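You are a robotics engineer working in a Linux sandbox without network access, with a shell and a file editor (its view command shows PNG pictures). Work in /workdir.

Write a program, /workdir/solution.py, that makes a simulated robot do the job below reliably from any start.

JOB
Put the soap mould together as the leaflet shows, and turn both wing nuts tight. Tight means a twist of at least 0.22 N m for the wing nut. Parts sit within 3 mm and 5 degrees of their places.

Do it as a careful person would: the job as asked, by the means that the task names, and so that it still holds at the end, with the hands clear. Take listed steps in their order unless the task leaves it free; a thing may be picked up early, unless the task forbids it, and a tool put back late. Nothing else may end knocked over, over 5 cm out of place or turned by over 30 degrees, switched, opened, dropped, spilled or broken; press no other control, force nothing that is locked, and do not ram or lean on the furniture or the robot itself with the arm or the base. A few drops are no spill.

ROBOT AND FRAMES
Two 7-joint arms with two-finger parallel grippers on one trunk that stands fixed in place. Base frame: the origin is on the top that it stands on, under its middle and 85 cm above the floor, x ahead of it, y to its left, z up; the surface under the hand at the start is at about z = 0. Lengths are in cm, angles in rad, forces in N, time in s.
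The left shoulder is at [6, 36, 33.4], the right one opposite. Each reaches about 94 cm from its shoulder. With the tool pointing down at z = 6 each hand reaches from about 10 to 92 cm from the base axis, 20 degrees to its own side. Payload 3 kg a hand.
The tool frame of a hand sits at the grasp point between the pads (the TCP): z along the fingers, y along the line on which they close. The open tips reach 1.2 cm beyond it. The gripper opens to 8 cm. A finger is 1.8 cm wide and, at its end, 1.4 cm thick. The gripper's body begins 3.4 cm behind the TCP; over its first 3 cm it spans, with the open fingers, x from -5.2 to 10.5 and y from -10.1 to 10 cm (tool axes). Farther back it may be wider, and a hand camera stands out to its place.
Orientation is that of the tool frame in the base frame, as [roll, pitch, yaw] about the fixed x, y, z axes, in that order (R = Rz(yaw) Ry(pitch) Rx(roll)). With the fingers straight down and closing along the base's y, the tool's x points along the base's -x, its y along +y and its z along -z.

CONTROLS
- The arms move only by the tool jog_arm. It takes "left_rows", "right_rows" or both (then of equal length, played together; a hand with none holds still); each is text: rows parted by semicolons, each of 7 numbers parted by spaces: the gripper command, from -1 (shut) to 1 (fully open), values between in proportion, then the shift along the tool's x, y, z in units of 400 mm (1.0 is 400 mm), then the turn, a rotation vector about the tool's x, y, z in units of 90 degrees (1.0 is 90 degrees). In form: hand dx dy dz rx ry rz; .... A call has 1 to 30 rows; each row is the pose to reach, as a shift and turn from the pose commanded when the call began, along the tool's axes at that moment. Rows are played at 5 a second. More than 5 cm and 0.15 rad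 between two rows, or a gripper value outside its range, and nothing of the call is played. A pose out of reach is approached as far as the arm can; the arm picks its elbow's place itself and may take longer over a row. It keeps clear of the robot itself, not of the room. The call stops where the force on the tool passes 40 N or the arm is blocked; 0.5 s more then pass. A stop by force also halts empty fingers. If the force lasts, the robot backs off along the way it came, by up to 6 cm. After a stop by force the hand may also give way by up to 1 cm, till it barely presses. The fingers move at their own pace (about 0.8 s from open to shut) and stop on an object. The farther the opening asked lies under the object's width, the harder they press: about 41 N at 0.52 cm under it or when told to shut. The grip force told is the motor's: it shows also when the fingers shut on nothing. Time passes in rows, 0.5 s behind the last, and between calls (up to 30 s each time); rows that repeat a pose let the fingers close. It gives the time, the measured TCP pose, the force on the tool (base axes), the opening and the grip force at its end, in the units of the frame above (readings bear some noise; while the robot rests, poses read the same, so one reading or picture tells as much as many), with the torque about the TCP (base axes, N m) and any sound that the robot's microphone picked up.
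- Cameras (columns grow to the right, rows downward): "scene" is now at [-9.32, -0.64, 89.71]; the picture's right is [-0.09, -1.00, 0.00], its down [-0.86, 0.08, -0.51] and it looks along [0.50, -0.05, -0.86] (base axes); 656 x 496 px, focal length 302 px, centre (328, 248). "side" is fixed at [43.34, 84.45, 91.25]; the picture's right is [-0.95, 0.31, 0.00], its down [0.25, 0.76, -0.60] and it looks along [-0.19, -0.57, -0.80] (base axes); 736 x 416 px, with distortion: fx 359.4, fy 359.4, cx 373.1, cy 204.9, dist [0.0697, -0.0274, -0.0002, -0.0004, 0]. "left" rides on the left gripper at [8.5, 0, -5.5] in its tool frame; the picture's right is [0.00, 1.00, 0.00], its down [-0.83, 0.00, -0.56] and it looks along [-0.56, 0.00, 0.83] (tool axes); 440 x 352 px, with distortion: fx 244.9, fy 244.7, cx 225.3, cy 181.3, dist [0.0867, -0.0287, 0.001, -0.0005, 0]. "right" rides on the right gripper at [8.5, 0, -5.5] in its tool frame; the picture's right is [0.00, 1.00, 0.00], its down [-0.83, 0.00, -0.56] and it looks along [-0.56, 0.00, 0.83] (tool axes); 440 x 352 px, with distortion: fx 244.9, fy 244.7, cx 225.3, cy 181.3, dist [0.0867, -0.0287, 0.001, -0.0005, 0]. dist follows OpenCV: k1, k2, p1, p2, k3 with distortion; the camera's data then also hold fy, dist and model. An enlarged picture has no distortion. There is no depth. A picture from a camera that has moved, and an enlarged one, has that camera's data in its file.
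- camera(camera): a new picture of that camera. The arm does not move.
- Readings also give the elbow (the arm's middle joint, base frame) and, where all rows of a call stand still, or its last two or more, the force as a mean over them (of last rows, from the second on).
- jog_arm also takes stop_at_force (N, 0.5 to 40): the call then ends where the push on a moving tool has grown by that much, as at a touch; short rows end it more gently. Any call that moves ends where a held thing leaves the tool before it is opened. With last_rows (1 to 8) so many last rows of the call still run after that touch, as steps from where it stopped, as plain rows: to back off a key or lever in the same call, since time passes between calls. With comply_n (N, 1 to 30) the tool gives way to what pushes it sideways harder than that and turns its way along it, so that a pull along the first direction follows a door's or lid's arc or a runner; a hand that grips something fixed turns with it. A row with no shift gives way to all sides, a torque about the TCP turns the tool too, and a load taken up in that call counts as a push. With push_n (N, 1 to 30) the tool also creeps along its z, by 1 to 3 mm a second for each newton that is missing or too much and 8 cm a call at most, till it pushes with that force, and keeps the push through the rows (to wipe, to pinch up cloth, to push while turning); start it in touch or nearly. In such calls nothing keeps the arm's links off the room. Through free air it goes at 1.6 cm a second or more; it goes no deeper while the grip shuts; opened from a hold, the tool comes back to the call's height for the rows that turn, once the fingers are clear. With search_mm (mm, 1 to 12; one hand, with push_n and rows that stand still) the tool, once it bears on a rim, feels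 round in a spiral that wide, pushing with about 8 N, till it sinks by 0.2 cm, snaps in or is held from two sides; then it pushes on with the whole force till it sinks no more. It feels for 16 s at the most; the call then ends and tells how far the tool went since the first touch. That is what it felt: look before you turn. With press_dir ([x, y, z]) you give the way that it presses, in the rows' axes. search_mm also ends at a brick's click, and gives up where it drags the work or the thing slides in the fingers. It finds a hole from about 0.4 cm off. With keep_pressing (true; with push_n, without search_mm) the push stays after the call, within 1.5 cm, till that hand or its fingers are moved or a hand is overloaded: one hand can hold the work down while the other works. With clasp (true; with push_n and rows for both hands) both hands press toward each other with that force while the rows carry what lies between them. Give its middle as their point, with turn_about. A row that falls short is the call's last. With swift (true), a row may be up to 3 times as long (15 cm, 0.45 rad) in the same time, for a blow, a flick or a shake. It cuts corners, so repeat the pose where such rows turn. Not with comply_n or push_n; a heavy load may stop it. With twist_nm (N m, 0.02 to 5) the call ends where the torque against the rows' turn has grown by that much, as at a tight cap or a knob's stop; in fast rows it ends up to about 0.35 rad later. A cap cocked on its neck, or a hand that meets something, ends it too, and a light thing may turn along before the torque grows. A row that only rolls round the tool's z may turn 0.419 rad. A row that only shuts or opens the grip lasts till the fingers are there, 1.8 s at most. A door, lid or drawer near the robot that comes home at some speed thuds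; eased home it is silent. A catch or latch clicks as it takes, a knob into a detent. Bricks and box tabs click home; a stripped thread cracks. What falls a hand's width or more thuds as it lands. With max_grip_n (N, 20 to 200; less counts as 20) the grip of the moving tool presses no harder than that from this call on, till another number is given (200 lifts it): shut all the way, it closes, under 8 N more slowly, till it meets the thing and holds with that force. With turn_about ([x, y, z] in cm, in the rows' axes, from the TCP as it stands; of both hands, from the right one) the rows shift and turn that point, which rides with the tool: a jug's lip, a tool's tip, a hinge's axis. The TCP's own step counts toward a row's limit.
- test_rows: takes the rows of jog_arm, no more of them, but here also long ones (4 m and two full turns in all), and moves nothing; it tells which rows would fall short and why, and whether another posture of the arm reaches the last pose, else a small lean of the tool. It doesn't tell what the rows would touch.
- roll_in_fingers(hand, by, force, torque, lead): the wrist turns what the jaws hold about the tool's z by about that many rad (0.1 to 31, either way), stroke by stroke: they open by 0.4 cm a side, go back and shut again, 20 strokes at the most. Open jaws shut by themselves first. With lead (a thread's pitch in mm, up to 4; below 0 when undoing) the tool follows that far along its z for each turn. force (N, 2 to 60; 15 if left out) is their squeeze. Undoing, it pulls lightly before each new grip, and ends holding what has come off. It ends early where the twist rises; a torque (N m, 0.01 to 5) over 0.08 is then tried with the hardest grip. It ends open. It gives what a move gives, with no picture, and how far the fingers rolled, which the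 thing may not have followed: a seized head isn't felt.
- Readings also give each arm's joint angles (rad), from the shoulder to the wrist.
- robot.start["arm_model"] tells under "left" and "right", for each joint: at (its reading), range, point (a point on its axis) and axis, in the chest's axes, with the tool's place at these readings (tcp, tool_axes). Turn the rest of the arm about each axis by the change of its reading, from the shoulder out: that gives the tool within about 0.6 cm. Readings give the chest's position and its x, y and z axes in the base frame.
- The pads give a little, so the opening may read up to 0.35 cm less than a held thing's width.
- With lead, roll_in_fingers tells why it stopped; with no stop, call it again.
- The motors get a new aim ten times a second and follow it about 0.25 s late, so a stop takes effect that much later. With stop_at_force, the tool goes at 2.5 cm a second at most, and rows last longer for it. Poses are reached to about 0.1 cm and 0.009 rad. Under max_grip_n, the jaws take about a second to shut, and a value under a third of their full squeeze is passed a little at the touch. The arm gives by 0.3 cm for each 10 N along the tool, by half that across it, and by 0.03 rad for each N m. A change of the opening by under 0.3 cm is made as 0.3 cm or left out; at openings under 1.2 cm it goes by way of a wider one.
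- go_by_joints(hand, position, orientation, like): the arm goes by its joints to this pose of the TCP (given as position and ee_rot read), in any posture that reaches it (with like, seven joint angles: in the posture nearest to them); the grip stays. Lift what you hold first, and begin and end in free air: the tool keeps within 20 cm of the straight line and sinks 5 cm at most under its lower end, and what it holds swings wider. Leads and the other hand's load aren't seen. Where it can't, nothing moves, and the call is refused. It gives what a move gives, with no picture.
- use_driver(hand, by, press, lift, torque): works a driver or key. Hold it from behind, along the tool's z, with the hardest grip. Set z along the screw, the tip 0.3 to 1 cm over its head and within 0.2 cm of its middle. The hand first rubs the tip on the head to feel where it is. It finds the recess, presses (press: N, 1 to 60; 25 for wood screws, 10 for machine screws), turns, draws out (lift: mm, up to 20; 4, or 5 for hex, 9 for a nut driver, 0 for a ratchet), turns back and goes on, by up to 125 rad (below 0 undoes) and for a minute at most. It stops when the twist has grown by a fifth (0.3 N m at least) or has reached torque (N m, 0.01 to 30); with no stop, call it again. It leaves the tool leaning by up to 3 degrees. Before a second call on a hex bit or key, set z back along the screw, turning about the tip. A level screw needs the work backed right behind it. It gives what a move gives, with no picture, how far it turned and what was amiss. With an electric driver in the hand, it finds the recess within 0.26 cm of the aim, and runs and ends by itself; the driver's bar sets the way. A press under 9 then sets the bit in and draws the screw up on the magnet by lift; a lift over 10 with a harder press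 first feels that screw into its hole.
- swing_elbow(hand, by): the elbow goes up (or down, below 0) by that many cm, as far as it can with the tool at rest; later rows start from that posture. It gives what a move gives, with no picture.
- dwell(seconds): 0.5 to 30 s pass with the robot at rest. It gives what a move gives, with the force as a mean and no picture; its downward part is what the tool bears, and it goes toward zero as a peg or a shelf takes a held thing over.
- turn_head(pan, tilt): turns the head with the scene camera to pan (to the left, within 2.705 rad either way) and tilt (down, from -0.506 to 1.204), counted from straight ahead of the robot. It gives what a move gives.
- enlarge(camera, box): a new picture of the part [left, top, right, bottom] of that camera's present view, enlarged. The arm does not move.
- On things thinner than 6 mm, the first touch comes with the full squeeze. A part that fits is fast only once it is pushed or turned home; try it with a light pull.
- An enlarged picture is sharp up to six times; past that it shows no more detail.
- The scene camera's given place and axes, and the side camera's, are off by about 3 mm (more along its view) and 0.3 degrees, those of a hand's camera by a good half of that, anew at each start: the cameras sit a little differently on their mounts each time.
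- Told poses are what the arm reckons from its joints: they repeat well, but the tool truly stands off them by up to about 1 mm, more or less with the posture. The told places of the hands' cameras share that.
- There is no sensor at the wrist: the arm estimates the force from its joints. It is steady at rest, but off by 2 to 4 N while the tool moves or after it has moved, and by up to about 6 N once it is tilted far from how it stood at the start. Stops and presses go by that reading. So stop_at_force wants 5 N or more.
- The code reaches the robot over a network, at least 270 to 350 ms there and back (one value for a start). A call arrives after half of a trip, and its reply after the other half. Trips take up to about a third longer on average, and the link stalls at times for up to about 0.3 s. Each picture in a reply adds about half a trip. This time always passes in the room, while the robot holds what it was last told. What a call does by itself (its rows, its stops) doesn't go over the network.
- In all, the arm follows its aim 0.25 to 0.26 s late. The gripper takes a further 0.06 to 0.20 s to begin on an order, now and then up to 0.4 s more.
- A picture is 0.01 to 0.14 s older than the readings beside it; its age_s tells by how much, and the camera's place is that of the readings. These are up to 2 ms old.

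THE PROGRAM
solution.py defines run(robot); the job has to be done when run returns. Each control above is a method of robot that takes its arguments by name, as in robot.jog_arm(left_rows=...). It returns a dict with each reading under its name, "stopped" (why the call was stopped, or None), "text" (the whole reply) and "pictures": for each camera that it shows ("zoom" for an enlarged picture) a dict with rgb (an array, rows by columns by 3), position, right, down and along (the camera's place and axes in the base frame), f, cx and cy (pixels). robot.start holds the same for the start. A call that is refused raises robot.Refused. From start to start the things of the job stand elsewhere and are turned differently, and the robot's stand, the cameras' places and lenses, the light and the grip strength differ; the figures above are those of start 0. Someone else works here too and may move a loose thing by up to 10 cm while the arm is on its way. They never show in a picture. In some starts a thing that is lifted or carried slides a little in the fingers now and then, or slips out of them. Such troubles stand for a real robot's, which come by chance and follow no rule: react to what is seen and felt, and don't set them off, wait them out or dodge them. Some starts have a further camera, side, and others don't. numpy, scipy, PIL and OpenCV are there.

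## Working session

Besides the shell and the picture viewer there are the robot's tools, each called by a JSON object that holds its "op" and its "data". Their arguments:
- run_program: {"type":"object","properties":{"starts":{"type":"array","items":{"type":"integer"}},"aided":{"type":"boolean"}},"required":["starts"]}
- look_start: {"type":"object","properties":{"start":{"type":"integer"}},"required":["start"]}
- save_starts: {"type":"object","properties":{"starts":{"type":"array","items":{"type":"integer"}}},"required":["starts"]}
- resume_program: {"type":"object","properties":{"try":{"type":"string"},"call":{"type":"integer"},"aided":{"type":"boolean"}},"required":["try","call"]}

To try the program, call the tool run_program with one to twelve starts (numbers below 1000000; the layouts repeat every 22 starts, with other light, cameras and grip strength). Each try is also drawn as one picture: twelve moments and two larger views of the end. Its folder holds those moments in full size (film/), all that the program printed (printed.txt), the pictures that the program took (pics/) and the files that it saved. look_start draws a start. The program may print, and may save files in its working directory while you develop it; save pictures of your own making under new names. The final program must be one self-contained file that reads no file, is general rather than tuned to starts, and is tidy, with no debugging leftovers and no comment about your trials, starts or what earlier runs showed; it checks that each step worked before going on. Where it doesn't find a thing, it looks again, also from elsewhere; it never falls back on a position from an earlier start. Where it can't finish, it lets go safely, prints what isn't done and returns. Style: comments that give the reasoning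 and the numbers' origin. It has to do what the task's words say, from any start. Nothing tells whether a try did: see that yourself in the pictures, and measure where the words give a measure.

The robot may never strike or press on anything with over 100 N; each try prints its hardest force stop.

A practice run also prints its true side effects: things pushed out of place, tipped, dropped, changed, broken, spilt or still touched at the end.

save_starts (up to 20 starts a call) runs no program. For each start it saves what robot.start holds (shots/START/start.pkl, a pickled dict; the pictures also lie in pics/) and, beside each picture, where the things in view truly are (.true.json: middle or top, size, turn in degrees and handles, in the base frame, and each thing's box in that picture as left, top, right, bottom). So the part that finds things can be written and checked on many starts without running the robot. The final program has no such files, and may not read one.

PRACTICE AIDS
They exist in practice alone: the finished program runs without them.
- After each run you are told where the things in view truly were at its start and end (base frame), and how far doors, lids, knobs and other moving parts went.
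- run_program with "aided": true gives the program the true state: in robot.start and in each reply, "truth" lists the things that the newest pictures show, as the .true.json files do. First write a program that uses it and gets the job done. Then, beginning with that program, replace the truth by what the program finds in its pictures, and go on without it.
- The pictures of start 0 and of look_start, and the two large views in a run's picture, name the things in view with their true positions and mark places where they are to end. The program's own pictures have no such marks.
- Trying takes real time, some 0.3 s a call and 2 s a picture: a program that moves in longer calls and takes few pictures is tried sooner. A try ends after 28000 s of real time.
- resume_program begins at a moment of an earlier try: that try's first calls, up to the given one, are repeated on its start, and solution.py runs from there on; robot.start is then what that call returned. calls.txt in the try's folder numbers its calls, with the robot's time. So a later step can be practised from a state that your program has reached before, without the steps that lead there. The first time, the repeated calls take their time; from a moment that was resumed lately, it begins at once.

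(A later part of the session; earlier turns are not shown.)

{"op": "run_program", "data": {"starts": [134,135,136,137,138,139,140,141]}}

```text
start 134: the program ran to its end; ended at 1147 s after 568 calls; force stops 0; side effects: none; picture: runs/041_start134/film.png
truly, at the start (base frame, cm): mould side middle [33.3, 33.8, 3.7], turned 0.0 degrees; mould side middle [33.3, 26.0, 3.7], turned 0.0 degrees; long divider middle [33.3, 29.9, 3.7], turned 0.0 degrees; mould end middle [35.3, -8.7, 3.4], turned 0.0 degrees; mould end middle [35.3, -12.0, 3.4], turned 0.0 degrees; cross divider middle [35.3, -14.9, 3.4], turned 0.0 degrees; cross divider middle [35.3, -17.6, 3.4], turned 0.0 degrees; cross divider middle [35.3, -20.3, 3.4], turned 0.0 degrees; clamp block middle [23.1, 18.1, 3.6], turned -90.0 degrees; clamp block middle [23.8, -21.3, 3.6], turned 39.0 degrees; wing nut middle [24.7, -3.9, 1.7], turned -162.0 degrees; wing nut middle [20.8, -14.3, 1.7], turned -50.0 degrees; stain spray trigger middle [50.3, 25.3, 18.3], turned to -0.0 degrees (shut 0.0, open 18.0); sprayer pump handle middle [63.0, 12.0, 24.1], slid to 0.0 (shut 0.0, open 9.0); stain spray middle [53.5, 25.8, 11.8], turned -170.0 degrees; sprayer trigger button middle [63.0, 6.2, 21.0], slid to -0.0 (shut 0.0, open 0.4)
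truly, at the end (base frame, cm): mould side middle [30.8, 8.0, 4.6], turned 90.0 degrees; mould side middle [42.4, 8.0, 4.6], turned -90.0 degrees; long divider middle [36.6, 8.0, 4.6], turned -90.0 degrees; mould end middle [36.6, 16.8, 4.9], turned 0.0 degrees; mould end middle [36.7, -0.8, 4.9], turned 0.0 degrees; cross divider middle [36.6, 8.0, 4.9], turned 0.0 degrees; cross divider middle [36.6, 12.3, 4.9], turned 180.0 degrees; cross divider middle [36.6, 3.8, 4.9], turned -180.0 degrees; clamp block middle [36.6, 18.8, 5.4], turned 90.0 degrees; clamp block middle [36.6, -2.7, 5.4], turned -90.0 degrees; wing nut middle [36.6, -3.3, 9.1], turned -154.0 degrees; wing nut middle [36.6, 19.5, 9.1], turned 45.0 degrees; water pitcher middle [28.6, 84.0, 8.5], turned -125.0 degrees; softener pump middle [64.0, 69.0, 22.9], slid to -0.0 (shut 0.0, open 1.3); detergent pump middle [64.1, 83.0, 22.9], slid to -0.0 (shut 0.0, open 1.3); soap mould leaflet middle [47.4, 57.8, 13.3], turned -90.0 degrees
truly, parts that move: stain spray trigger turns from 0 (shut) to 18 (open) degrees: -0 at the start, -0 to -0 on the way, -0 at the end; sprayer pump handle slides from 0 (shut) to 90 (open) mm: 0 at the start, 0 to 0 on the way, 0 at the end; sprayer trigger button slides from 0 (shut) to 4 (open) mm: -0 at the start, -0 to -0 on the way, -0 at the end; shutter crank turns from 0 (shut) to 360 (open) degrees: 0 at the start, 0 to 0 on the way, 0 at the end; grater drum turns from 0 (shut) to 360 (open) degrees: 0 at the start, 0 to 0 on the way, 0 at the end; soap flaker crank turns from 0 (shut) to 360 (open) degrees: 0 at the start, 0 to 0 on the way, 0 at the end; flake drawer slides from 0 (shut) to 80 (open) mm: 0 at the start, 0 to 0 on the way, 0 at the end;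 softener pump slides from 0 (shut) to 13 (open) mm: -0 at the start, -0 to -0 on the way, -0 at the end
The mould is together and both wing nuts are tight.

start 135: the program ran to its end; ended at 1088 s after 573 calls; force stops 0; side effects: none; picture: runs/041_start135/film.png
truly, at the start (base frame, cm): mould side middle [33.3, 28.8, 3.7], turned 0.0 degrees; mould side middle [33.3, 21.0, 3.7], turned 0.0 degrees; long divider middle [33.3, 24.9, 3.7], turned 0.0 degrees; mould end middle [35.3, -13.7, 3.4], turned 0.0 degrees; mould end middle [35.3, -17.0, 3.4], turned 0.0 degrees; cross divider middle [35.3, -19.9, 3.4], turned 0.0 degrees; cross divider middle [35.3, -22.6, 3.4], turned 0.0 degrees; cross divider middle [35.3, -25.3, 3.4], turned 0.0 degrees; clamp block middle [16.0, -10.0, 2.5], turned 177.0 degrees; clamp block middle [24.6, -4.7, 3.6], turned -75.0 degrees; wing nut middle [22.6, -25.7, 1.7], turned -27.0 degrees; wing nut middle [21.5, -14.7, 1.7], turned 22.0 degrees; sprayer pump handle middle [63.0, 7.0, 24.1], slid to 0.0 (shut 0.0, open 9.0); shutter crank middle [70.1, -23.0, 38.4], turned to 0.0 degrees (shut 0.0, open 360.0); stain spray trigger middle [50.3, 20.3, 18.3], turned to -0.0 degrees (shut 0.0, open 18.0); sprayer vent button middle [66.4, 7.0, 19.0], slid to -0.0 (shut 0.0, open 0.4)
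truly, at the end (base frame, cm): mould side middle [30.8, 3.2, 4.6], turned 90.0 degrees; mould side middle [42.4, 3.2, 4.6], turned -90.0 degrees; long divider middle [36.6, 3.2, 4.6], turned -90.0 degrees; mould end middle [36.5, 12.0, 4.9], turned 0.0 degrees; mould end middle [36.5, -5.6, 4.9], turned 0.0 degrees; cross divider middle [36.5, 3.2, 4.9], turned 0.0 degrees; cross divider middle [36.5, 7.4, 4.9], turned 0.0 degrees; cross divider middle [36.5, -1.1, 4.9], turned 180.0 degrees; clamp block middle [36.5, -7.6, 5.4], turned -91.0 degrees; clamp block middle [36.6, 14.0, 5.4], turned 90.0 degrees; wing nut middle [36.6, -8.2, 9.1], turned 26.0 degrees; wing nut middle [36.6, 14.6, 9.1], turned -103.0 degrees; water pitcher middle [28.6, 79.0, 8.5], turned -125.0 degrees; detergent pump middle [64.1, 78.0, 22.9], slid to -0.0 (shut 0.0, open 1.3); softener pump middle [64.0, 64.0, 22.9], slid to -0.0 (shut 0.0, open 1.3); hand-crank washer lid middle [52.8, 105.0, 24.0], turned to -0.0 degrees (shut 0.0, open 100.0)
truly, parts that move: sprayer pump handle slides from 0 (shut) to 90 (open) mm: 0 at the start, 0 to 0 on the way, 0 at the end; shutter crank turns from 0 (shut) to 360 (open) degrees: 0 at the start, 0 to 0 on the way, 0 at the end; stain spray trigger turns from 0 (shut) to 18 (open) degrees: -0 at the start, -0 to -0 on the way, -0 at the end; sprayer vent button slides from 0 (shut) to 4 (open) mm: -0 at the start, -0 to -0 on the way, -0 at the end; sprayer trigger button slides from 0 (shut) to 4 (open) mm: -0 at the start, -0 to -0 on the way, -0 at the end; soap flaker crank turns from 0 (shut) to 360 (open) degrees: 0 at the start, 0 to 0 on the way, 0 at the end; flake drawer slides from 0 (shut) to 80 (open) mm: 0 at the start, 0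 to 0 on the way, 0 at the end; softener pump slides from 0 (shut) to 13 (open) mm: -0 at the start, -0 to -0 on the way, -0 at the end
The mould is together and both wing nuts are tight.

start 136: the program ran to its end; ended at 1077 s after 568 calls; force stops 1, the hardest at 46 N; side effects: none; picture: runs/041_start136/film.png
truly, at the start (base frame, cm): mould side middle [28.3, 28.8, 3.7], turned 0.0 degrees; mould side middle [28.3, 21.0, 3.7], turned 0.0 degrees; long divider middle [28.3, 24.9, 3.7], turned 0.0 degrees; mould end middle [30.3, -13.7, 3.4], turned 0.0 degrees; mould end middle [30.3, -17.0, 3.4], turned 0.0 degrees; cross divider middle [30.3, -19.9, 3.4], turned 0.0 degrees; cross divider middle [30.3, -22.6, 3.4], turned 0.0 degrees; cross divider middle [30.3, -25.3, 3.4], turned 0.0 degrees; clamp block middle [18.1, 13.2, 3.6], turned -90.0 degrees; clamp block middle [18.4, -24.6, 3.6], turned -92.0 degrees; wing nut middle [16.2, -15.3, 1.7], turned 177.0 degrees; wing nut middle [17.6, -7.1, 1.7], turned -102.0 degrees; sprayer pump handle middle [58.0, 7.0, 24.1], slid to 0.0 (shut 0.0, open 9.0); stain spray trigger middle [45.3, 20.3, 18.3], turned to -0.0 degrees (shut 0.0, open 18.0); sprayer trigger button middle [58.0, 1.2, 21.0], slid to -0.0 (shut 0.0, open 0.4); stain spray middle [48.5, 20.8, 11.8], turned -170.0 degrees
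truly, at the end (base frame, cm): mould side middle [26.0, 3.1, 4.6], turned 90.0 degrees; mould side middle [37.6, 3.1, 4.6], turned -90.0 degrees; long divider middle [31.8, 3.1, 4.6], turned -90.0 degrees; mould end middle [31.9, 11.9, 4.9], turned 180.0 degrees; mould end middle [31.7, -5.7, 4.9], turned 0.0 degrees; cross divider middle [31.7, 3.1, 4.9], turned -1.0 degrees; cross divider middle [31.8, 7.3, 4.9], turned 180.0 degrees; cross divider middle [31.8, -1.1, 4.9], turned 180.0 degrees; clamp block middle [31.9, 13.9, 5.4], turned 89.0 degrees; clamp block middle [31.7, -7.6, 5.4], turned -90.0 degrees; wing nut middle [31.8, 14.5, 9.1], turned -177.0 degrees; wing nut middle [31.7, -8.3, 9.1], turned -82.0 degrees; detergent pump middle [59.0, 78.0, 22.9], slid to -0.0 (shut 0.0, open 1.3); softener pump middle [59.0, 64.0, 22.9], slid to -0.0 (shut 0.0, open 1.3); water pitcher middle [23.6, 79.0, 8.5], turned -125.0 degrees; hand-crank washer lid middle [47.8, 105.0, 24.0], turned to -0.0 degrees (shut 0.0, open 100.0)
truly, parts that move: sprayer pump handle slides from 0 (shut) to 90 (open) mm: 0 at the start, 0 to 0 on the way, 0 at the end; stain spray trigger turns from 0 (shut) to 18 (open) degrees: -0 at the start, -0 to -0 on the way, -0 at the end; sprayer trigger button slides from 0 (shut) to 4 (open) mm: -0 at the start, -0 to -0 on the way, -0 at the end; grater drum turns from 0 (shut) to 360 (open) degrees: 0 at the start, 0 to 0 on the way, 0 at the end; shutter crank turns from 0 (shut) to 360 (open) degrees: 0 at the start, 0 to 0 on the way, 0 at the end; soap flaker crank turns from 0 (shut) to 360 (open) degrees: 0 at the start, 0 to 0 on the way, 0 at the end; flake drawer slides from 0 (shut) to 80 (open) mm: 0 at the start, 0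 to 0 on the way, 0 at the end; softener pump slides from 0 (shut) to 13 (open) mm: -0 at the start, -0 to -0 on the way, -0 at the end
Setback: the wing nut is not in the fingers
The mould is together and both wing nuts are tight.

start 137: the program ran to its end; ended at 1086 s after 556 calls; force stops 1, the hardest at 40 N; side effects: none; picture: runs/041_start137/film.png
truly, at the start (base frame, cm): mould side middle [33.3, 23.8, 3.7], turned 0.0 degrees; mould side middle [33.3, 16.0, 3.7], turned 0.0 degrees; long divider middle [33.3, 19.9, 3.7], turned 0.0 degrees; mould end middle [35.3, -18.7, 3.4], turned 0.0 degrees; mould end middle [35.3, -22.0, 3.4], turned 0.0 degrees; cross divider middle [35.3, -24.9, 3.4], turned 0.0 degrees; cross divider middle [35.3, -27.6, 3.4], turned 0.0 degrees; cross divider middle [35.3, -30.3, 3.4], turned 0.0 degrees; clamp block middle [23.1, 8.2, 3.6], turned -90.0 degrees; clamp block middle [23.1, 0.2, 3.6], turned -90.0 degrees; wing nut middle [19.0, -25.4, 0.8], turned 171.0 degrees; wing nut middle [23.9, -10.0, 1.7], turned -8.0 degrees; sprayer pump handle middle [63.0, 2.0, 24.1], slid to 0.0 (shut 0.0, open 9.0); sprayer vent button middle [66.4, 2.0, 19.0], slid to -0.0 (shut 0.0, open 0.4); sprayer trigger button middle [63.0, -3.8, 21.0], slid to -0.0 (shut 0.0, open 0.4); stain spray trigger middle [50.3, 15.3, 18.3], turned to -0.0 degrees (shut 0.0, open 18.0)
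truly, at the end (base frame, cm): mould side middle [30.8, -1.7, 4.6], turned 90.0 degrees; mould side middle [42.4, -1.8, 4.6], turned -90.0 degrees; long divider middle [36.6, -1.7, 4.6], turned -90.0 degrees; mould end middle [36.6, 7.1, 4.9], turned -1.0 degrees; mould end middle [36.5, -10.6, 4.9], turned -1.0 degrees; cross divider middle [36.6, -1.8, 4.9], turned -1.0 degrees; cross divider middle [36.5, 2.4, 4.9], turned -1.0 degrees; cross divider middle [36.5, -6.0, 4.9], turned 179.0 degrees; clamp block middle [36.7, 9.0, 5.4], turned 89.0 degrees; clamp block middle [36.5, -12.4, 5.4], turned -90.0 degrees; wing nut middle [36.6, -13.1, 9.1], turned -136.0 degrees; wing nut middle [36.6, 9.7, 9.1], turned -111.0 degrees; water pitcher middle [28.6, 74.0, 8.5], turned -125.0 degrees; hand-crank washer lid middle [52.8, 100.0, 24.0], turned to -0.0 degrees (shut 0.0, open 100.0); detergent pump middle [64.0, 73.0, 22.9], slid to -0.0 (shut 0.0, open 1.3); softener pump middle [64.0, 59.0, 22.9], slid to -0.0 (shut 0.0, open 1.3)
truly, parts that move: sprayer pump handle slides from 0 (shut) to 90 (open) mm: 0 at the start, 0 to 0 on the way, 0 at the end; sprayer vent button slides from 0 (shut) to 4 (open) mm: -0 at the start, -0 to -0 on the way, -0 at the end; sprayer trigger button slides from 0 (shut) to 4 (open) mm: -0 at the start, -0 to -0 on the way, -0 at the end; stain spray trigger turns from 0 (shut) to 18 (open) degrees: -0 at the start, -0 to -0 on the way, -0 at the end; shutter crank turns from 0 (shut) to 360 (open) degrees: 0 at the start, 0 to 0 on the way, 0 at the end; soap flaker crank turns from 0 (shut) to 360 (open) degrees: 0 at the start, 0 to 0 on the way, 0 at the end; grater drum turns from 0 (shut) to 360 (open) degrees: 0 at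 the start, 0 to 0 on the way, 0 at the end; softener pump slides from 0 (shut) to 13 (open) mm: -0 at the start, -0 to -0 on the way, -0 at the end
The mould is together and both wing nuts are tight.

start 138: the program ran to its end; ended at 1557 s after 781 calls; force stops 1, the hardest at 46 N; side effects: mould nut1 is still touched; picture: runs/041_start138/film.png
truly, at the start (base frame, cm): mould side middle [33.3, 33.8, 3.7], turned 0.0 degrees; mould side middle [33.3, 26.0, 3.7], turned 0.0 degrees; long divider middle [33.3, 29.9, 3.7], turned 0.0 degrees; mould end middle [35.3, -8.7, 3.4], turned 0.0 degrees; mould end middle [35.3, -12.0, 3.4], turned 0.0 degrees; cross divider middle [35.3, -14.9, 3.4], turned 0.0 degrees; cross divider middle [35.3, -17.6, 3.4], turned 0.0 degrees; cross divider middle [35.3, -20.3, 3.4], turned 0.0 degrees; clamp block middle [23.1, 18.2, 3.6], turned -90.0 degrees; clamp block middle [16.2, -14.3, 1.3], turned 53.0 degrees; wing nut middle [18.9, -10.4, 0.8], turned 20.0 degrees; wing nut middle [24.9, 0.6, 1.7], turned -166.0 degrees; stain spray trigger middle [50.3, 25.3, 18.3], turned to -0.0 degrees (shut 0.0, open 18.0); grater drum middle [38.0, -33.0, 13.5], turned to 0.0 degrees (shut 0.0, open 360.0); shutter crank middle [70.1, -18.0, 38.4], turned to 0.0 degrees (shut 0.0, open 360.0); sprayer pump handle middle [63.0, 12.0, 24.1], slid to 0.0 (shut 0.0, open 9.0)
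truly, at the end (base frame, cm): mould side middle [30.8, 8.1, 4.6], turned 90.0 degrees; mould side middle [42.4, 8.1, 4.6], turned -90.0 degrees; long divider middle [36.7, 8.1, 4.6], turned -90.0 degrees; mould end middle [36.6, 17.0, 4.9], turned 0.0 degrees; mould end middle [36.7, -0.7, 4.9], turned 0.0 degrees; cross divider middle [36.6, 8.2, 4.9], turned 0.0 degrees; cross divider middle [36.6, 12.3, 4.9], turned 180.0 degrees; cross divider middle [36.6, 3.9, 4.9], turned -180.0 degrees; clamp block middle [36.6, 18.8, 5.4], turned 90.0 degrees; clamp block middle [36.7, -2.6, 5.4], turned -90.0 degrees; wing nut middle [36.7, 19.6, 9.1], turned 101.0 degrees; wing nut middle [33.1, 75.5, 43.3], turned -173.0 degrees; water pitcher middle [28.6, 84.0, 8.5], turned -125.0 degrees; softener pump middle [64.0, 69.0, 22.9], slid to -0.0 (shut 0.0, open 1.3); detergent pump middle [64.0, 83.0, 22.9], slid to -0.0 (shut 0.0, open 1.3); soap mould leaflet middle [47.4, 57.8, 13.3], turned -90.0 degrees
truly, parts that move: stain spray trigger turns from 0 (shut) to 18 (open) degrees: -0 at the start, -0 to -0 on the way, -0 at the end; grater drum turns from 0 (shut) to 360 (open) degrees: 0 at the start, 0 to 0 on the way, 0 at the end; shutter crank turns from 0 (shut) to 360 (open) degrees: 0 at the start, 0 to 0 on the way, 0 at the end; sprayer pump handle slides from 0 (shut) to 90 (open) mm: 0 at the start, 0 to 0 on the way, 0 at the end; sprayer vent button slides from 0 (shut) to 4 (open) mm: -0 at the start, -0 to -0 on the way, -0 at the end; sprayer trigger button slides from 0 (shut) to 4 (open) mm: -0 at the start, -0 to -0 on the way, -0 at the end; soap flaker crank turns from 0 (shut) to 360 (open) degrees: 0 at the start, 0 to 0 on the way, 0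 at the end; flake drawer slides from 0 (shut) to 80 (open) mm: 0 at the start, 0 to 0 on the way, 0 at the end
Setback: the left arm was stopped on its way: stopped (left hand): the held thing left the tool; the commanded pose is now the measured one
Setback: the wing nut is not in the fingers
Setback: the wing nut is not in the fingers
Setback: the wing nut got away from under the fingers
Setback: no wing nut is to be seen
Setback: no wing nut is to be seen
Setback: no wing nut is to be seen
Not done: the wing nut is not in. Steps left: wing nut.

start 139: the program ran to its end; ended at 1125 s after 588 calls; force stops 0; side effects: none; picture: runs/041_start139/film.png
truly, at the start (base frame, cm): mould side middle [33.3, 23.8, 3.7], turned 0.0 degrees; mould side middle [33.3, 16.0, 3.7], turned 0.0 degrees; long divider middle [33.3, 19.9, 3.7], turned 0.0 degrees; mould end middle [35.3, -18.7, 3.4], turned 0.0 degrees; mould end middle [24.5, -29.7, 3.1], turned 94.0 degrees; cross divider middle [35.3, -24.9, 3.4], turned 0.0 degrees; cross divider middle [35.3, -27.6, 3.4], turned 0.0 degrees; cross divider middle [35.3, -30.3, 3.4], turned 0.0 degrees; clamp block middle [23.1, 8.2, 3.6], turned -90.0 degrees; clamp block middle [16.5, -24.8, 1.3], turned 100.0 degrees; wing nut middle [23.1, -8.0, 2.0], turned -90.0 degrees; wing nut middle [24.2, -17.2, 1.7], turned -136.0 degrees; sprayer pump handle middle [63.0, 2.0, 24.1], slid to 0.0 (shut 0.0, open 9.0); sprayer trigger button middle [63.0, -3.8, 21.0], slid to -0.0 (shut 0.0, open 0.4); stain spray trigger middle [50.3, 15.3, 18.3], turned to -0.0 degrees (shut 0.0, open 18.0); grater drum middle [38.0, -43.0, 13.5], turned to 0.0 degrees (shut 0.0, open 360.0)
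truly, at the end (base frame, cm): mould side middle [30.8, -1.8, 4.6], turned 90.0 degrees; mould side middle [42.4, -1.9, 4.6], turned -90.0 degrees; long divider middle [36.6, -1.8, 4.6], turned -90.0 degrees; mould end middle [36.7, 7.0, 4.9], turned 180.0 degrees; mould end middle [36.5, -10.6, 4.9], turned 180.0 degrees; cross divider middle [36.7, -1.9, 4.9], turned -1.0 degrees; cross divider middle [36.7, 2.4, 4.9], turned 0.0 degrees; cross divider middle [36.6, -6.1, 4.9], turned 179.0 degrees; clamp block middle [36.8, 9.0, 5.4], turned 90.0 degrees; clamp block middle [36.5, -12.6, 5.4], turned -91.0 degrees; wing nut middle [36.7, 9.6, 9.1], turned -84.0 degrees; wing nut middle [36.6, -13.2, 9.1], turned -80.0 degrees; water pitcher middle [28.6, 74.0, 8.5], turned -125.0 degrees; hand-crank washer lid middle [52.8, 100.0, 24.0], turned to -0.0 degrees (shut 0.0, open 100.0); detergent pump middle [64.0, 73.0, 22.9], slid to -0.0 (shut 0.0, open 1.3); softener pump middle [64.0, 59.0, 22.9], slid to -0.0 (shut 0.0, open 1.3)
truly, parts that move: sprayer pump handle slides from 0 (shut) to 90 (open) mm: 0 at the start, 0 to 0 on the way, 0 at the end; sprayer trigger button slides from 0 (shut) to 4 (open) mm: -0 at the start, -0 to -0 on the way, -0 at the end; stain spray trigger turns from 0 (shut) to 18 (open) degrees: -0 at the start, -0 to -0 on the way, -0 at the end; grater drum turns from 0 (shut) to 360 (open) degrees: 0 at the start, 0 to 0 on the way, 0 at the end; soap flaker crank turns from 0 (shut) to 360 (open) degrees: 0 at the start, 0 to 0 on the way, 0 at the end; flake drawer slides from 0 (shut) to 80 (open) mm: 0 at the start, 0 to 0 on the way, 0 at the end; softener pump slides from 0 (shut) to 13 (open) mm: -0 at the start, -0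 to -0 on the way, -0 at the end; hand-crank washer lid turns from 0 (shut) to 100 (open) degrees: -0 at the start, -0 to -0 on the way, -0 at the end
Setback: the clamp block is no longer where it was
The mould is together and both wing nuts are tight.

start 140: the program ran to its end; ended at 932 s after 492 calls; force stops 0; side effects: none; picture: runs/041_start140/film.png
truly, at the start (base frame, cm): mould side middle [33.3, 28.8, 3.7], turned 0.0 degrees; mould side middle [33.3, 21.0, 3.7], turned 0.0 degrees; long divider middle [33.3, 24.9, 3.7], turned 0.0 degrees; mould end middle [35.3, -13.7, 3.4], turned 0.0 degrees; mould end middle [35.3, -17.0, 3.4], turned 0.0 degrees; cross divider middle [35.3, -19.9, 3.4], turned 0.0 degrees; cross divider middle [35.3, -22.6, 3.4], turned 0.0 degrees; cross divider middle [35.3, -25.3, 3.4], turned 0.0 degrees; clamp block middle [20.7, -16.9, 3.6], turned 175.0 degrees; clamp block middle [23.1, 5.2, 3.6], turned -90.0 degrees; wing nut middle [23.1, -3.0, 2.0], turned -90.0 degrees; wing nut middle [22.0, -25.0, 1.7], turned 78.0 degrees; stain spray trigger middle [50.3, 20.3, 18.3], turned to -0.0 degrees (shut 0.0, open 18.0); shutter crank middle [70.1, -23.0, 38.4], turned to 0.0 degrees (shut 0.0, open 360.0); sprayer pump handle middle [63.0, 7.0, 24.1], slid to 0.0 (shut 0.0, open 9.0); stain spray middle [53.5, 20.8, 11.8], turned -170.0 degrees
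truly, at the end (base frame, cm): mould side middle [30.9, 3.1, 4.6], turned 90.0 degrees; mould side middle [42.5, 3.1, 4.6], turned -90.0 degrees; long divider middle [36.7, 3.1, 4.6], turned -90.0 degrees; mould end middle [36.7, 11.9, 4.9], turned 0.0 degrees; mould end middle [36.6, -5.8, 4.9], turned 0.0 degrees; cross divider middle [36.6, 3.1, 4.9], turned 0.0 degrees; cross divider middle [36.7, 7.3, 4.9], turned 0.0 degrees; cross divider middle [36.7, -1.1, 4.9], turned 180.0 degrees; clamp block middle [36.8, 13.9, 5.4], turned 90.0 degrees; clamp block middle [36.7, -7.7, 5.4], turned -91.0 degrees; wing nut middle [36.7, 14.6, 9.1], turned 47.0 degrees; wing nut middle [36.6, -8.2, 9.1], turned 25.0 degrees; water pitcher middle [28.6, 79.0, 8.5], turned -125.0 degrees; softener pump middle [64.0, 64.0, 22.9], slid to -0.0 (shut 0.0, open 1.3); soap mould leaflet middle [47.4, 52.8, 13.3], turned -90.0 degrees; scrubbing brush middle [27.0, 62.0, 1.9], turned -70.0 degrees
truly, parts that move: stain spray trigger turns from 0 (shut) to 18 (open) degrees: -0 at the start, -0 to -0 on the way, -0 at the end; shutter crank turns from 0 (shut) to 360 (open) degrees: 0 at the start, 0 to 0 on the way, 0 at the end; sprayer pump handle slides from 0 (shut) to 90 (open) mm: 0 at the start, 0 to 0 on the way, 0 at the end; grater drum turns from 0 (shut) to 360 (open) degrees: 0 at the start, 0 to 0 on the way, 0 at the end; sprayer trigger button slides from 0 (shut) to 4 (open) mm: -0 at the start, -0 to -0 on the way, -0 at the end; soap flaker crank turns from 0 (shut) to 360 (open) degrees: 0 at the start, 0 to 0 on the way, 0 at the end; flake drawer slides from 0 (shut) to 80 (open) mm: 0 at the start, 0 to 0 on the way, 0 at the end; softener pump slides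 from 0 (shut) to 13 (open) mm: -0 at the start, -0 to -0 on the way, -0 at the end
The mould is together and both wing nuts are tight.

start 141: the program ran to its end; ended at 1059 s after 564 calls; force stops 1, the hardest at 40 N; side effects: none; picture: runs/041_start141/film.png
truly, at the start (base frame, cm): mould side middle [33.3, 23.8, 3.7], turned 0.0 degrees; mould side middle [33.3, 16.0, 3.7], turned 0.0 degrees; long divider middle [33.3, 19.9, 3.7], turned 0.0 degrees; mould end middle [29.6, -18.6, 3.3], turned 179.0 degrees; mould end middle [35.3, -22.0, 3.4], turned 0.0 degrees; cross divider middle [35.3, -24.9, 3.4], turned 0.0 degrees; cross divider middle [35.3, -27.6, 3.4], turned 0.0 degrees; cross divider middle [35.3, -30.3, 3.4], turned 0.0 degrees; clamp block middle [23.1, 8.2, 3.6], turned -90.0 degrees; clamp block middle [23.1, 0.2, 3.6], turned -90.0 degrees; wing nut middle [19.3, -14.3, 1.0], turned 84.0 degrees; wing nut middle [21.5, -29.5, 1.7], turned -59.0 degrees; sprayer pump handle middle [63.0, 2.0, 24.1], slid to 0.0 (shut 0.0, open 9.0); stain spray trigger middle [50.3, 15.3, 18.3], turned to -0.0 degrees (shut 0.0, open 18.0); sprayer trigger button middle [63.0, -3.8, 21.0], slid to -0.0 (shut 0.0, open 0.4); grater drum middle [38.0, -43.0, 13.5], turned to 0.0 degrees (shut 0.0, open 360.0)
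truly, at the end (base frame, cm): mould side middle [30.9, -1.8, 4.6], turned 89.0 degrees; mould side middle [42.5, -1.9, 4.6], turned -91.0 degrees; long divider middle [36.7, -1.9, 4.6], turned -91.0 degrees; mould end middle [36.9, 7.0, 4.9], turned -1.0 degrees; mould end middle [36.6, -10.7, 4.9], turned -1.0 degrees; cross divider middle [36.7, -1.9, 4.9], turned -1.0 degrees; cross divider middle [36.8, 2.3, 4.9], turned -1.0 degrees; cross divider middle [36.6, -6.1, 4.9], turned -1.0 degrees; clamp block middle [36.9, 8.9, 5.4], turned 89.0 degrees; clamp block middle [36.6, -12.6, 5.4], turned -91.0 degrees; wing nut middle [36.8, 9.6, 9.1], turned -8.0 degrees; wing nut middle [36.6, -13.2, 9.1], turned -42.0 degrees; water pitcher middle [28.6, 74.0, 8.5], turned -125.0 degrees; hand-crank washer lid middle [52.8, 100.0, 24.0], turned to -0.0 degrees (shut 0.0, open 100.0); detergent pump middle [64.0, 73.0, 22.9], slid to -0.0 (shut 0.0, open 1.3); softener pump middle [64.0, 59.0, 22.9], slid to -0.0 (shut 0.0, open 1.3)
truly, parts that move: sprayer pump handle slides from 0 (shut) to 90 (open) mm: 0 at the start, 0 to 0 on the way, 0 at the end; stain spray trigger turns from 0 (shut) to 18 (open) degrees: -0 at the start, -0 to -0 on the way, -0 at the end; sprayer trigger button slides from 0 (shut) to 4 (open) mm: -0 at the start, -0 to -0 on the way, -0 at the end; grater drum turns from 0 (shut) to 360 (open) degrees: 0 at the start, 0 to 0 on the way, 0 at the end; shutter crank turns from 0 (shut) to 360 (open) degrees: 0 at the start, 0 to 0 on the way, 0 at the end; soap flaker crank turns from 0 (shut) to 360 (open) degrees: 0 at the start, 0 to 0 on the way, 0 at the end; flake drawer slides from 0 (shut) to 80 (open) mm: 0 at the start, 0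 to 0 on the way, 0 at the end; softener pump slides from 0 (shut) to 13 (open) mm: -0 at the start, -0 to -0 on the way, -0 at the end
Setback: the cross divider is not in the fingers
Setback: the wing nut is not in the fingers
Setback: the left arm was stopped on its way: stopped (left hand): the held thing left the tool; the commanded pose is now the measured one
The mould is together and both wing nuts are tight.
```

```bash
cd /workdir && ls runs/041_start138 && head -5 runs/041_start138/calls.txt | cut -c1-250; for s in 136 137 138 141; do echo == $s; grep -n -i "limit\| N" runs/041_start$s/calls.txt | cut -c1-220 | head -8; done
```

```text
calls.txt
film
film.png
pics
printed.txt
solution.py
1 1.9 s jog_arm
2 3.6 s jog_arm
3 7.1 s go_by_joints
4 9.9 s go_by_joints
5 10.3 s enlarge
== 136
== 137
== 138
== 141
```

View /workdir/runs/041_start138/film.png

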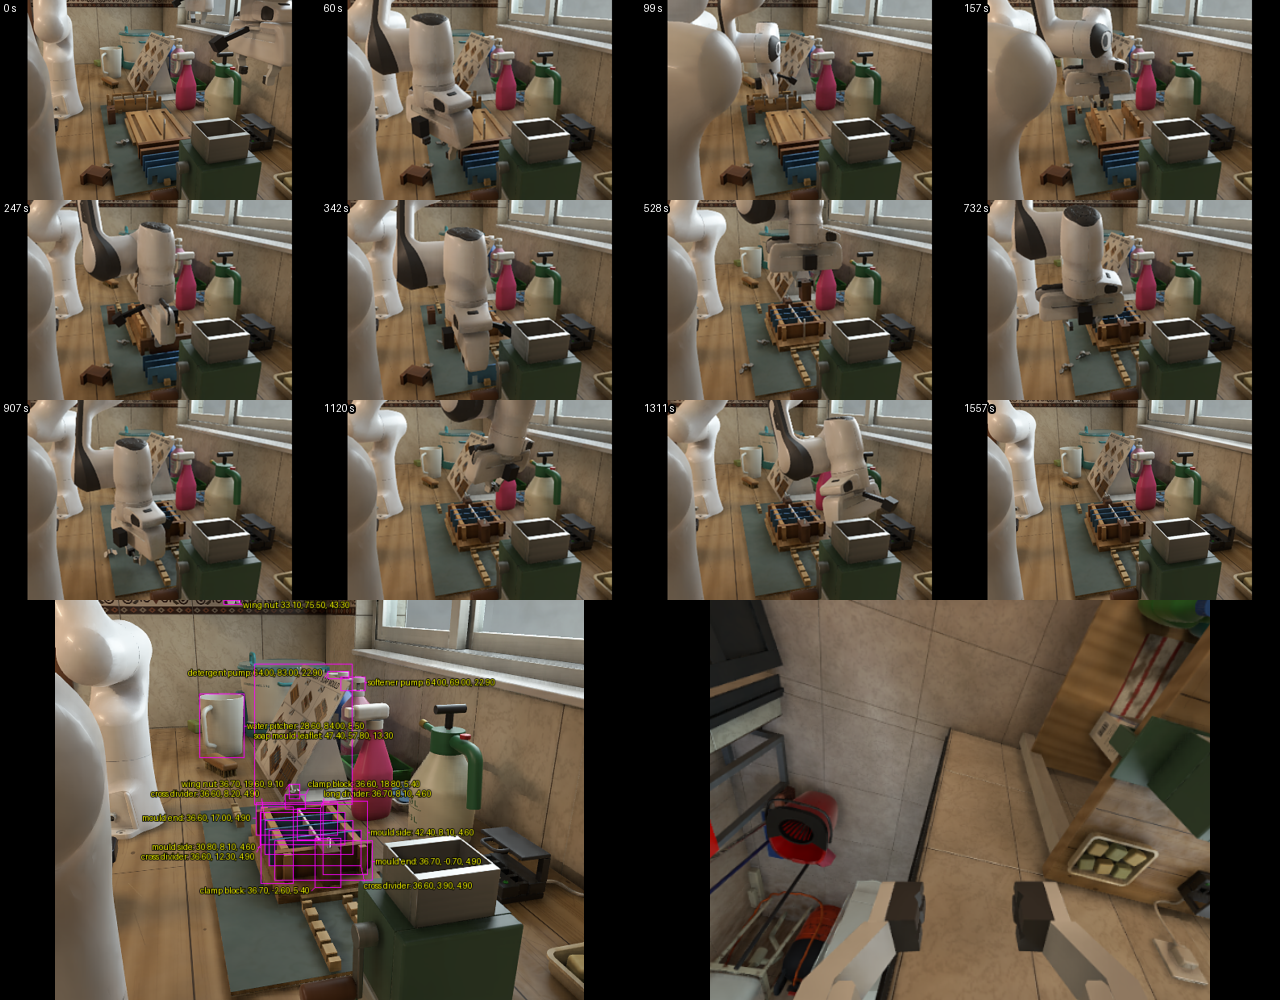

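```bash
cd /workdir && awk '$2>880 && $2<1260' runs/041_start138/calls.txt | tr '\n' ';' | sed 's/ s / /g; s/jog_arm/j/g; s/go_by_joints/go/g; s/enlarge/Z/g' | cut -c1-3500; echo; ls runs/041_start138/pics/*.png | wc -l; cat dev/tile.py; ls runs/041_start138/pics/*.png | sed 's/.*\///; s/_zoom.png//' | tr '\n' ' '
```

```text
429 880.1 j;430 881.5 j;431 883.2 j;432 886.1 go;433 887.6 go;434 887.9 Z;435 891.1 go;436 891.5 Z;437 894.8 j;438 897.9 go;439 898.2 Z;440 899.7 j;441 901.5 j;442 903.9 j;443 905.9 j;444 907.3 j;445 908.8 go;446 911.6 go;447 911.9 Z;448 914.1 j;449 914.4 Z;450 916.1 j;451 916.5 Z;452 918.2 j;453 920.1 j;454 921.5 j;455 923.1 j;456 923.5 Z;457 925.4 j;458 926.8 go;459 929.7 go;460 930.1 Z;461 931.8 j;462 934.0 j;463 935.9 j;464 938.3 j;465 939.8 j;466 941.4 j;467 944.2 j;468 945.9 j;469 949.0 j;470 950.4 j;471 952.2 j;472 955.0 j;473 956.7 j;474 959.7 j;475 961.2 j;476 962.8 j;477 965.6 j;478 967.3 j;479 970.3 j;480 971.8 j;481 973.4 j;482 976.2 j;483 977.9 j;484 981.0 j;485 982.5 j;486 984.1 j;487 986.9 j;488 988.6 j;489 991.6 j;490 993.1 j;491 994.7 j;492 997.5 j;493 999.2 j;494 1002.3 j;495 1003.7 j;496 1005.4 j;497 1008.2 j;498 1009.9 j;499 1012.9 j;500 1014.3 j;501 1016.0 j;502 1018.9 j;503 1020.3 j;504 1023.3 j;505 1024.8 j;506 1026.5 j;507 1029.3 j;508 1030.9 j;509 1034.0 j;510 1035.4 j;511 1037.0 j;512 1039.9 j;513 1041.5 j;514 1044.5 j;515 1046.0 j;516 1048.1 j;517 1051.0 j;518 1052.6 j;519 1055.6 j;520 1057.1 j;521 1058.7 j;522 1061.6 j;523 1063.2 j;524 1065.7 j;525 1067.1 j;526 1071.2 j;527 1072.4 j;528 1074.1 j;529 1075.7 j;530 1076.1 Z;531 1088.9 j;532 1091.6 go;533 1092.0 Z;534 1093.4 j;535 1095.3 j;536 1098.5 j;537 1104.5 j;538 1109.3 j;539 1110.8 j;540 1113.0 go;541 1113.3 Z;542 1116.6 go;543 1116.9 Z;544 1119.8 go;545 1120.2 Z;546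 1123.5 go;547 1123.9 Z;548 1127.3 go;549 1127.7 Z;550 1128.2 Z;551 1128.8 Z;552 1129.2 Z;553 1137.3 go;554 1138.8 go;555 1139.2 Z;556 1140.4 go;557 1140.8 Z;558 1143.7 go;559 1144.1 Z;560 1146.8 go;561 1147.2 Z;562 1151.1 go;563 1151.5 Z;564 1154.8 go;565 1155.2 Z;566 1159.5 go;567 1159.9 Z;568 1160.4 Z;569 1161.1 Z;570 1161.6 Z;571 1165.7 go;572 1167.7 go;573 1168.0 Z;574 1174.8 go;575 1175.1 Z;576 1177.4 go;577 1177.8 Z;578 1181.0 go;579 1181.3 Z;580 1184.0 go;581 1184.3 Z;582 1188.3 go;583 1188.7 Z;584 1192.1 go;585 1192.4 Z;586 1192.9 Z;587 1193.4 Z;588 1193.9 Z;589 1199.6 go;590 1202.2 go;591 1205.2 go;592 1205.6 Z;593 1207.3 go;594 1210.1 go;595 1210.4 Z;596 1214.2 go;597 1216.4 go;598 1218.7 go;599 1221.1 go;600 1224.6 go;601 1225.0 Z;602 1225.5 Z;603 1226.0 Z;604 1226.5 Z;605 1230.9 go;606 1233.3 go;607 1233.7 Z;608 1238.5 go;609 1238.8 Z;610 1242.4 go;611 1243.9 go;612 1244.3 Z;613 1246.7 go;614 1248.8 go;615 1249.1 Z;616 1251.5 j;617 1253.5 go;618 1253.8 Z;619 1255.9 go;620 1256.2 Z;

225
import sys,cv2,numpy as np
# tile.py out ncols [rot180] files...
out=sys.argv[1]; n=int(sys.argv[2]); fs=sys.argv[3:]
rot=False
if fs[0]=='rot': rot=True; fs=fs[1:]
sc=1
if fs[0].startswith('s='): sc=float(fs[0][2:]); fs=fs[1:]
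ims=[cv2.imread(f) for f in fs]
if rot: ims=[i[::-1,::-1] for i in ims]
if sc!=1: ims=[cv2.resize(i,None,fx=sc,fy=sc,interpolation=cv2.INTER_AREA if sc<1 else cv2.INTER_CUBIC) for i in ims]
H=max(i.shape[0] for i in ims); W=max(i.shape[1] for i in ims)
while len(ims)%n: ims.append(np.zeros((H,W,3),np.uint8))
ims=[cv2.copyMakeBorder(i,0,H-i.shape[0],0,W-i.shape[1],0) for i in ims]
cv2.imwrite(out,np.vstack([np.hstack(ims[k:k+n]) for k in range(0,len(ims),n)]))
000_left.png 000_right.png 000_scene.png 000_side.png 006 007 008 009 012 014 017 020 023 026 028 031 033 036 038 048 051 053 057 069 071 073 079 084 095 097 100 105 109 119 122 124 131 135 145 147 149 155 163 172 174 176 182 185 194 196 198 204 208 218 220 222 228 233 242 244 246 252 260 268 270 273 278 288 298 305 307 311 320 329 331 334 343 345 347 352 355 357 362 370 377 380 383 397 399 403 410 417 419 423 431 433 437 445 447 450 458 465 467 470 479 487 489 492 501 503 505 510 514 587 590 598 600 603 605 607 608 609 610 613 615 617 619 621 623 625 626 627 628 631 633 635 638 640 642 644 645 646 647 651 654 660 661 662 663 666 668 672 675 678 680 682 683 684 685 687 689 691 693 696 699 702 703 704 705 708 711 713 715 720 722 725 726 727 728 731 733 740 743 750 751 752 753 756 758 760 763 766 768 770 771 772 773 775 777 780 783 789 791 795 796 797 798 802 804 806 810 812 814 817 818 819 820 825 827 831 832 833 834 837 839 
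```

```bash
cd /workdir/runs/041_start138/pics && python ../../../dev/tile.py /tmp/a.png 4 rot s=0.75 431_zoom.png 433_zoom.png 437_zoom.png 445_zoom.png 590_zoom.png 598_zoom.png 600_zoom.png 603_zoom.png 605_zoom.png 607_zoom.png 613_zoom.png 615_zoom.png
```

```text
(no output)
```

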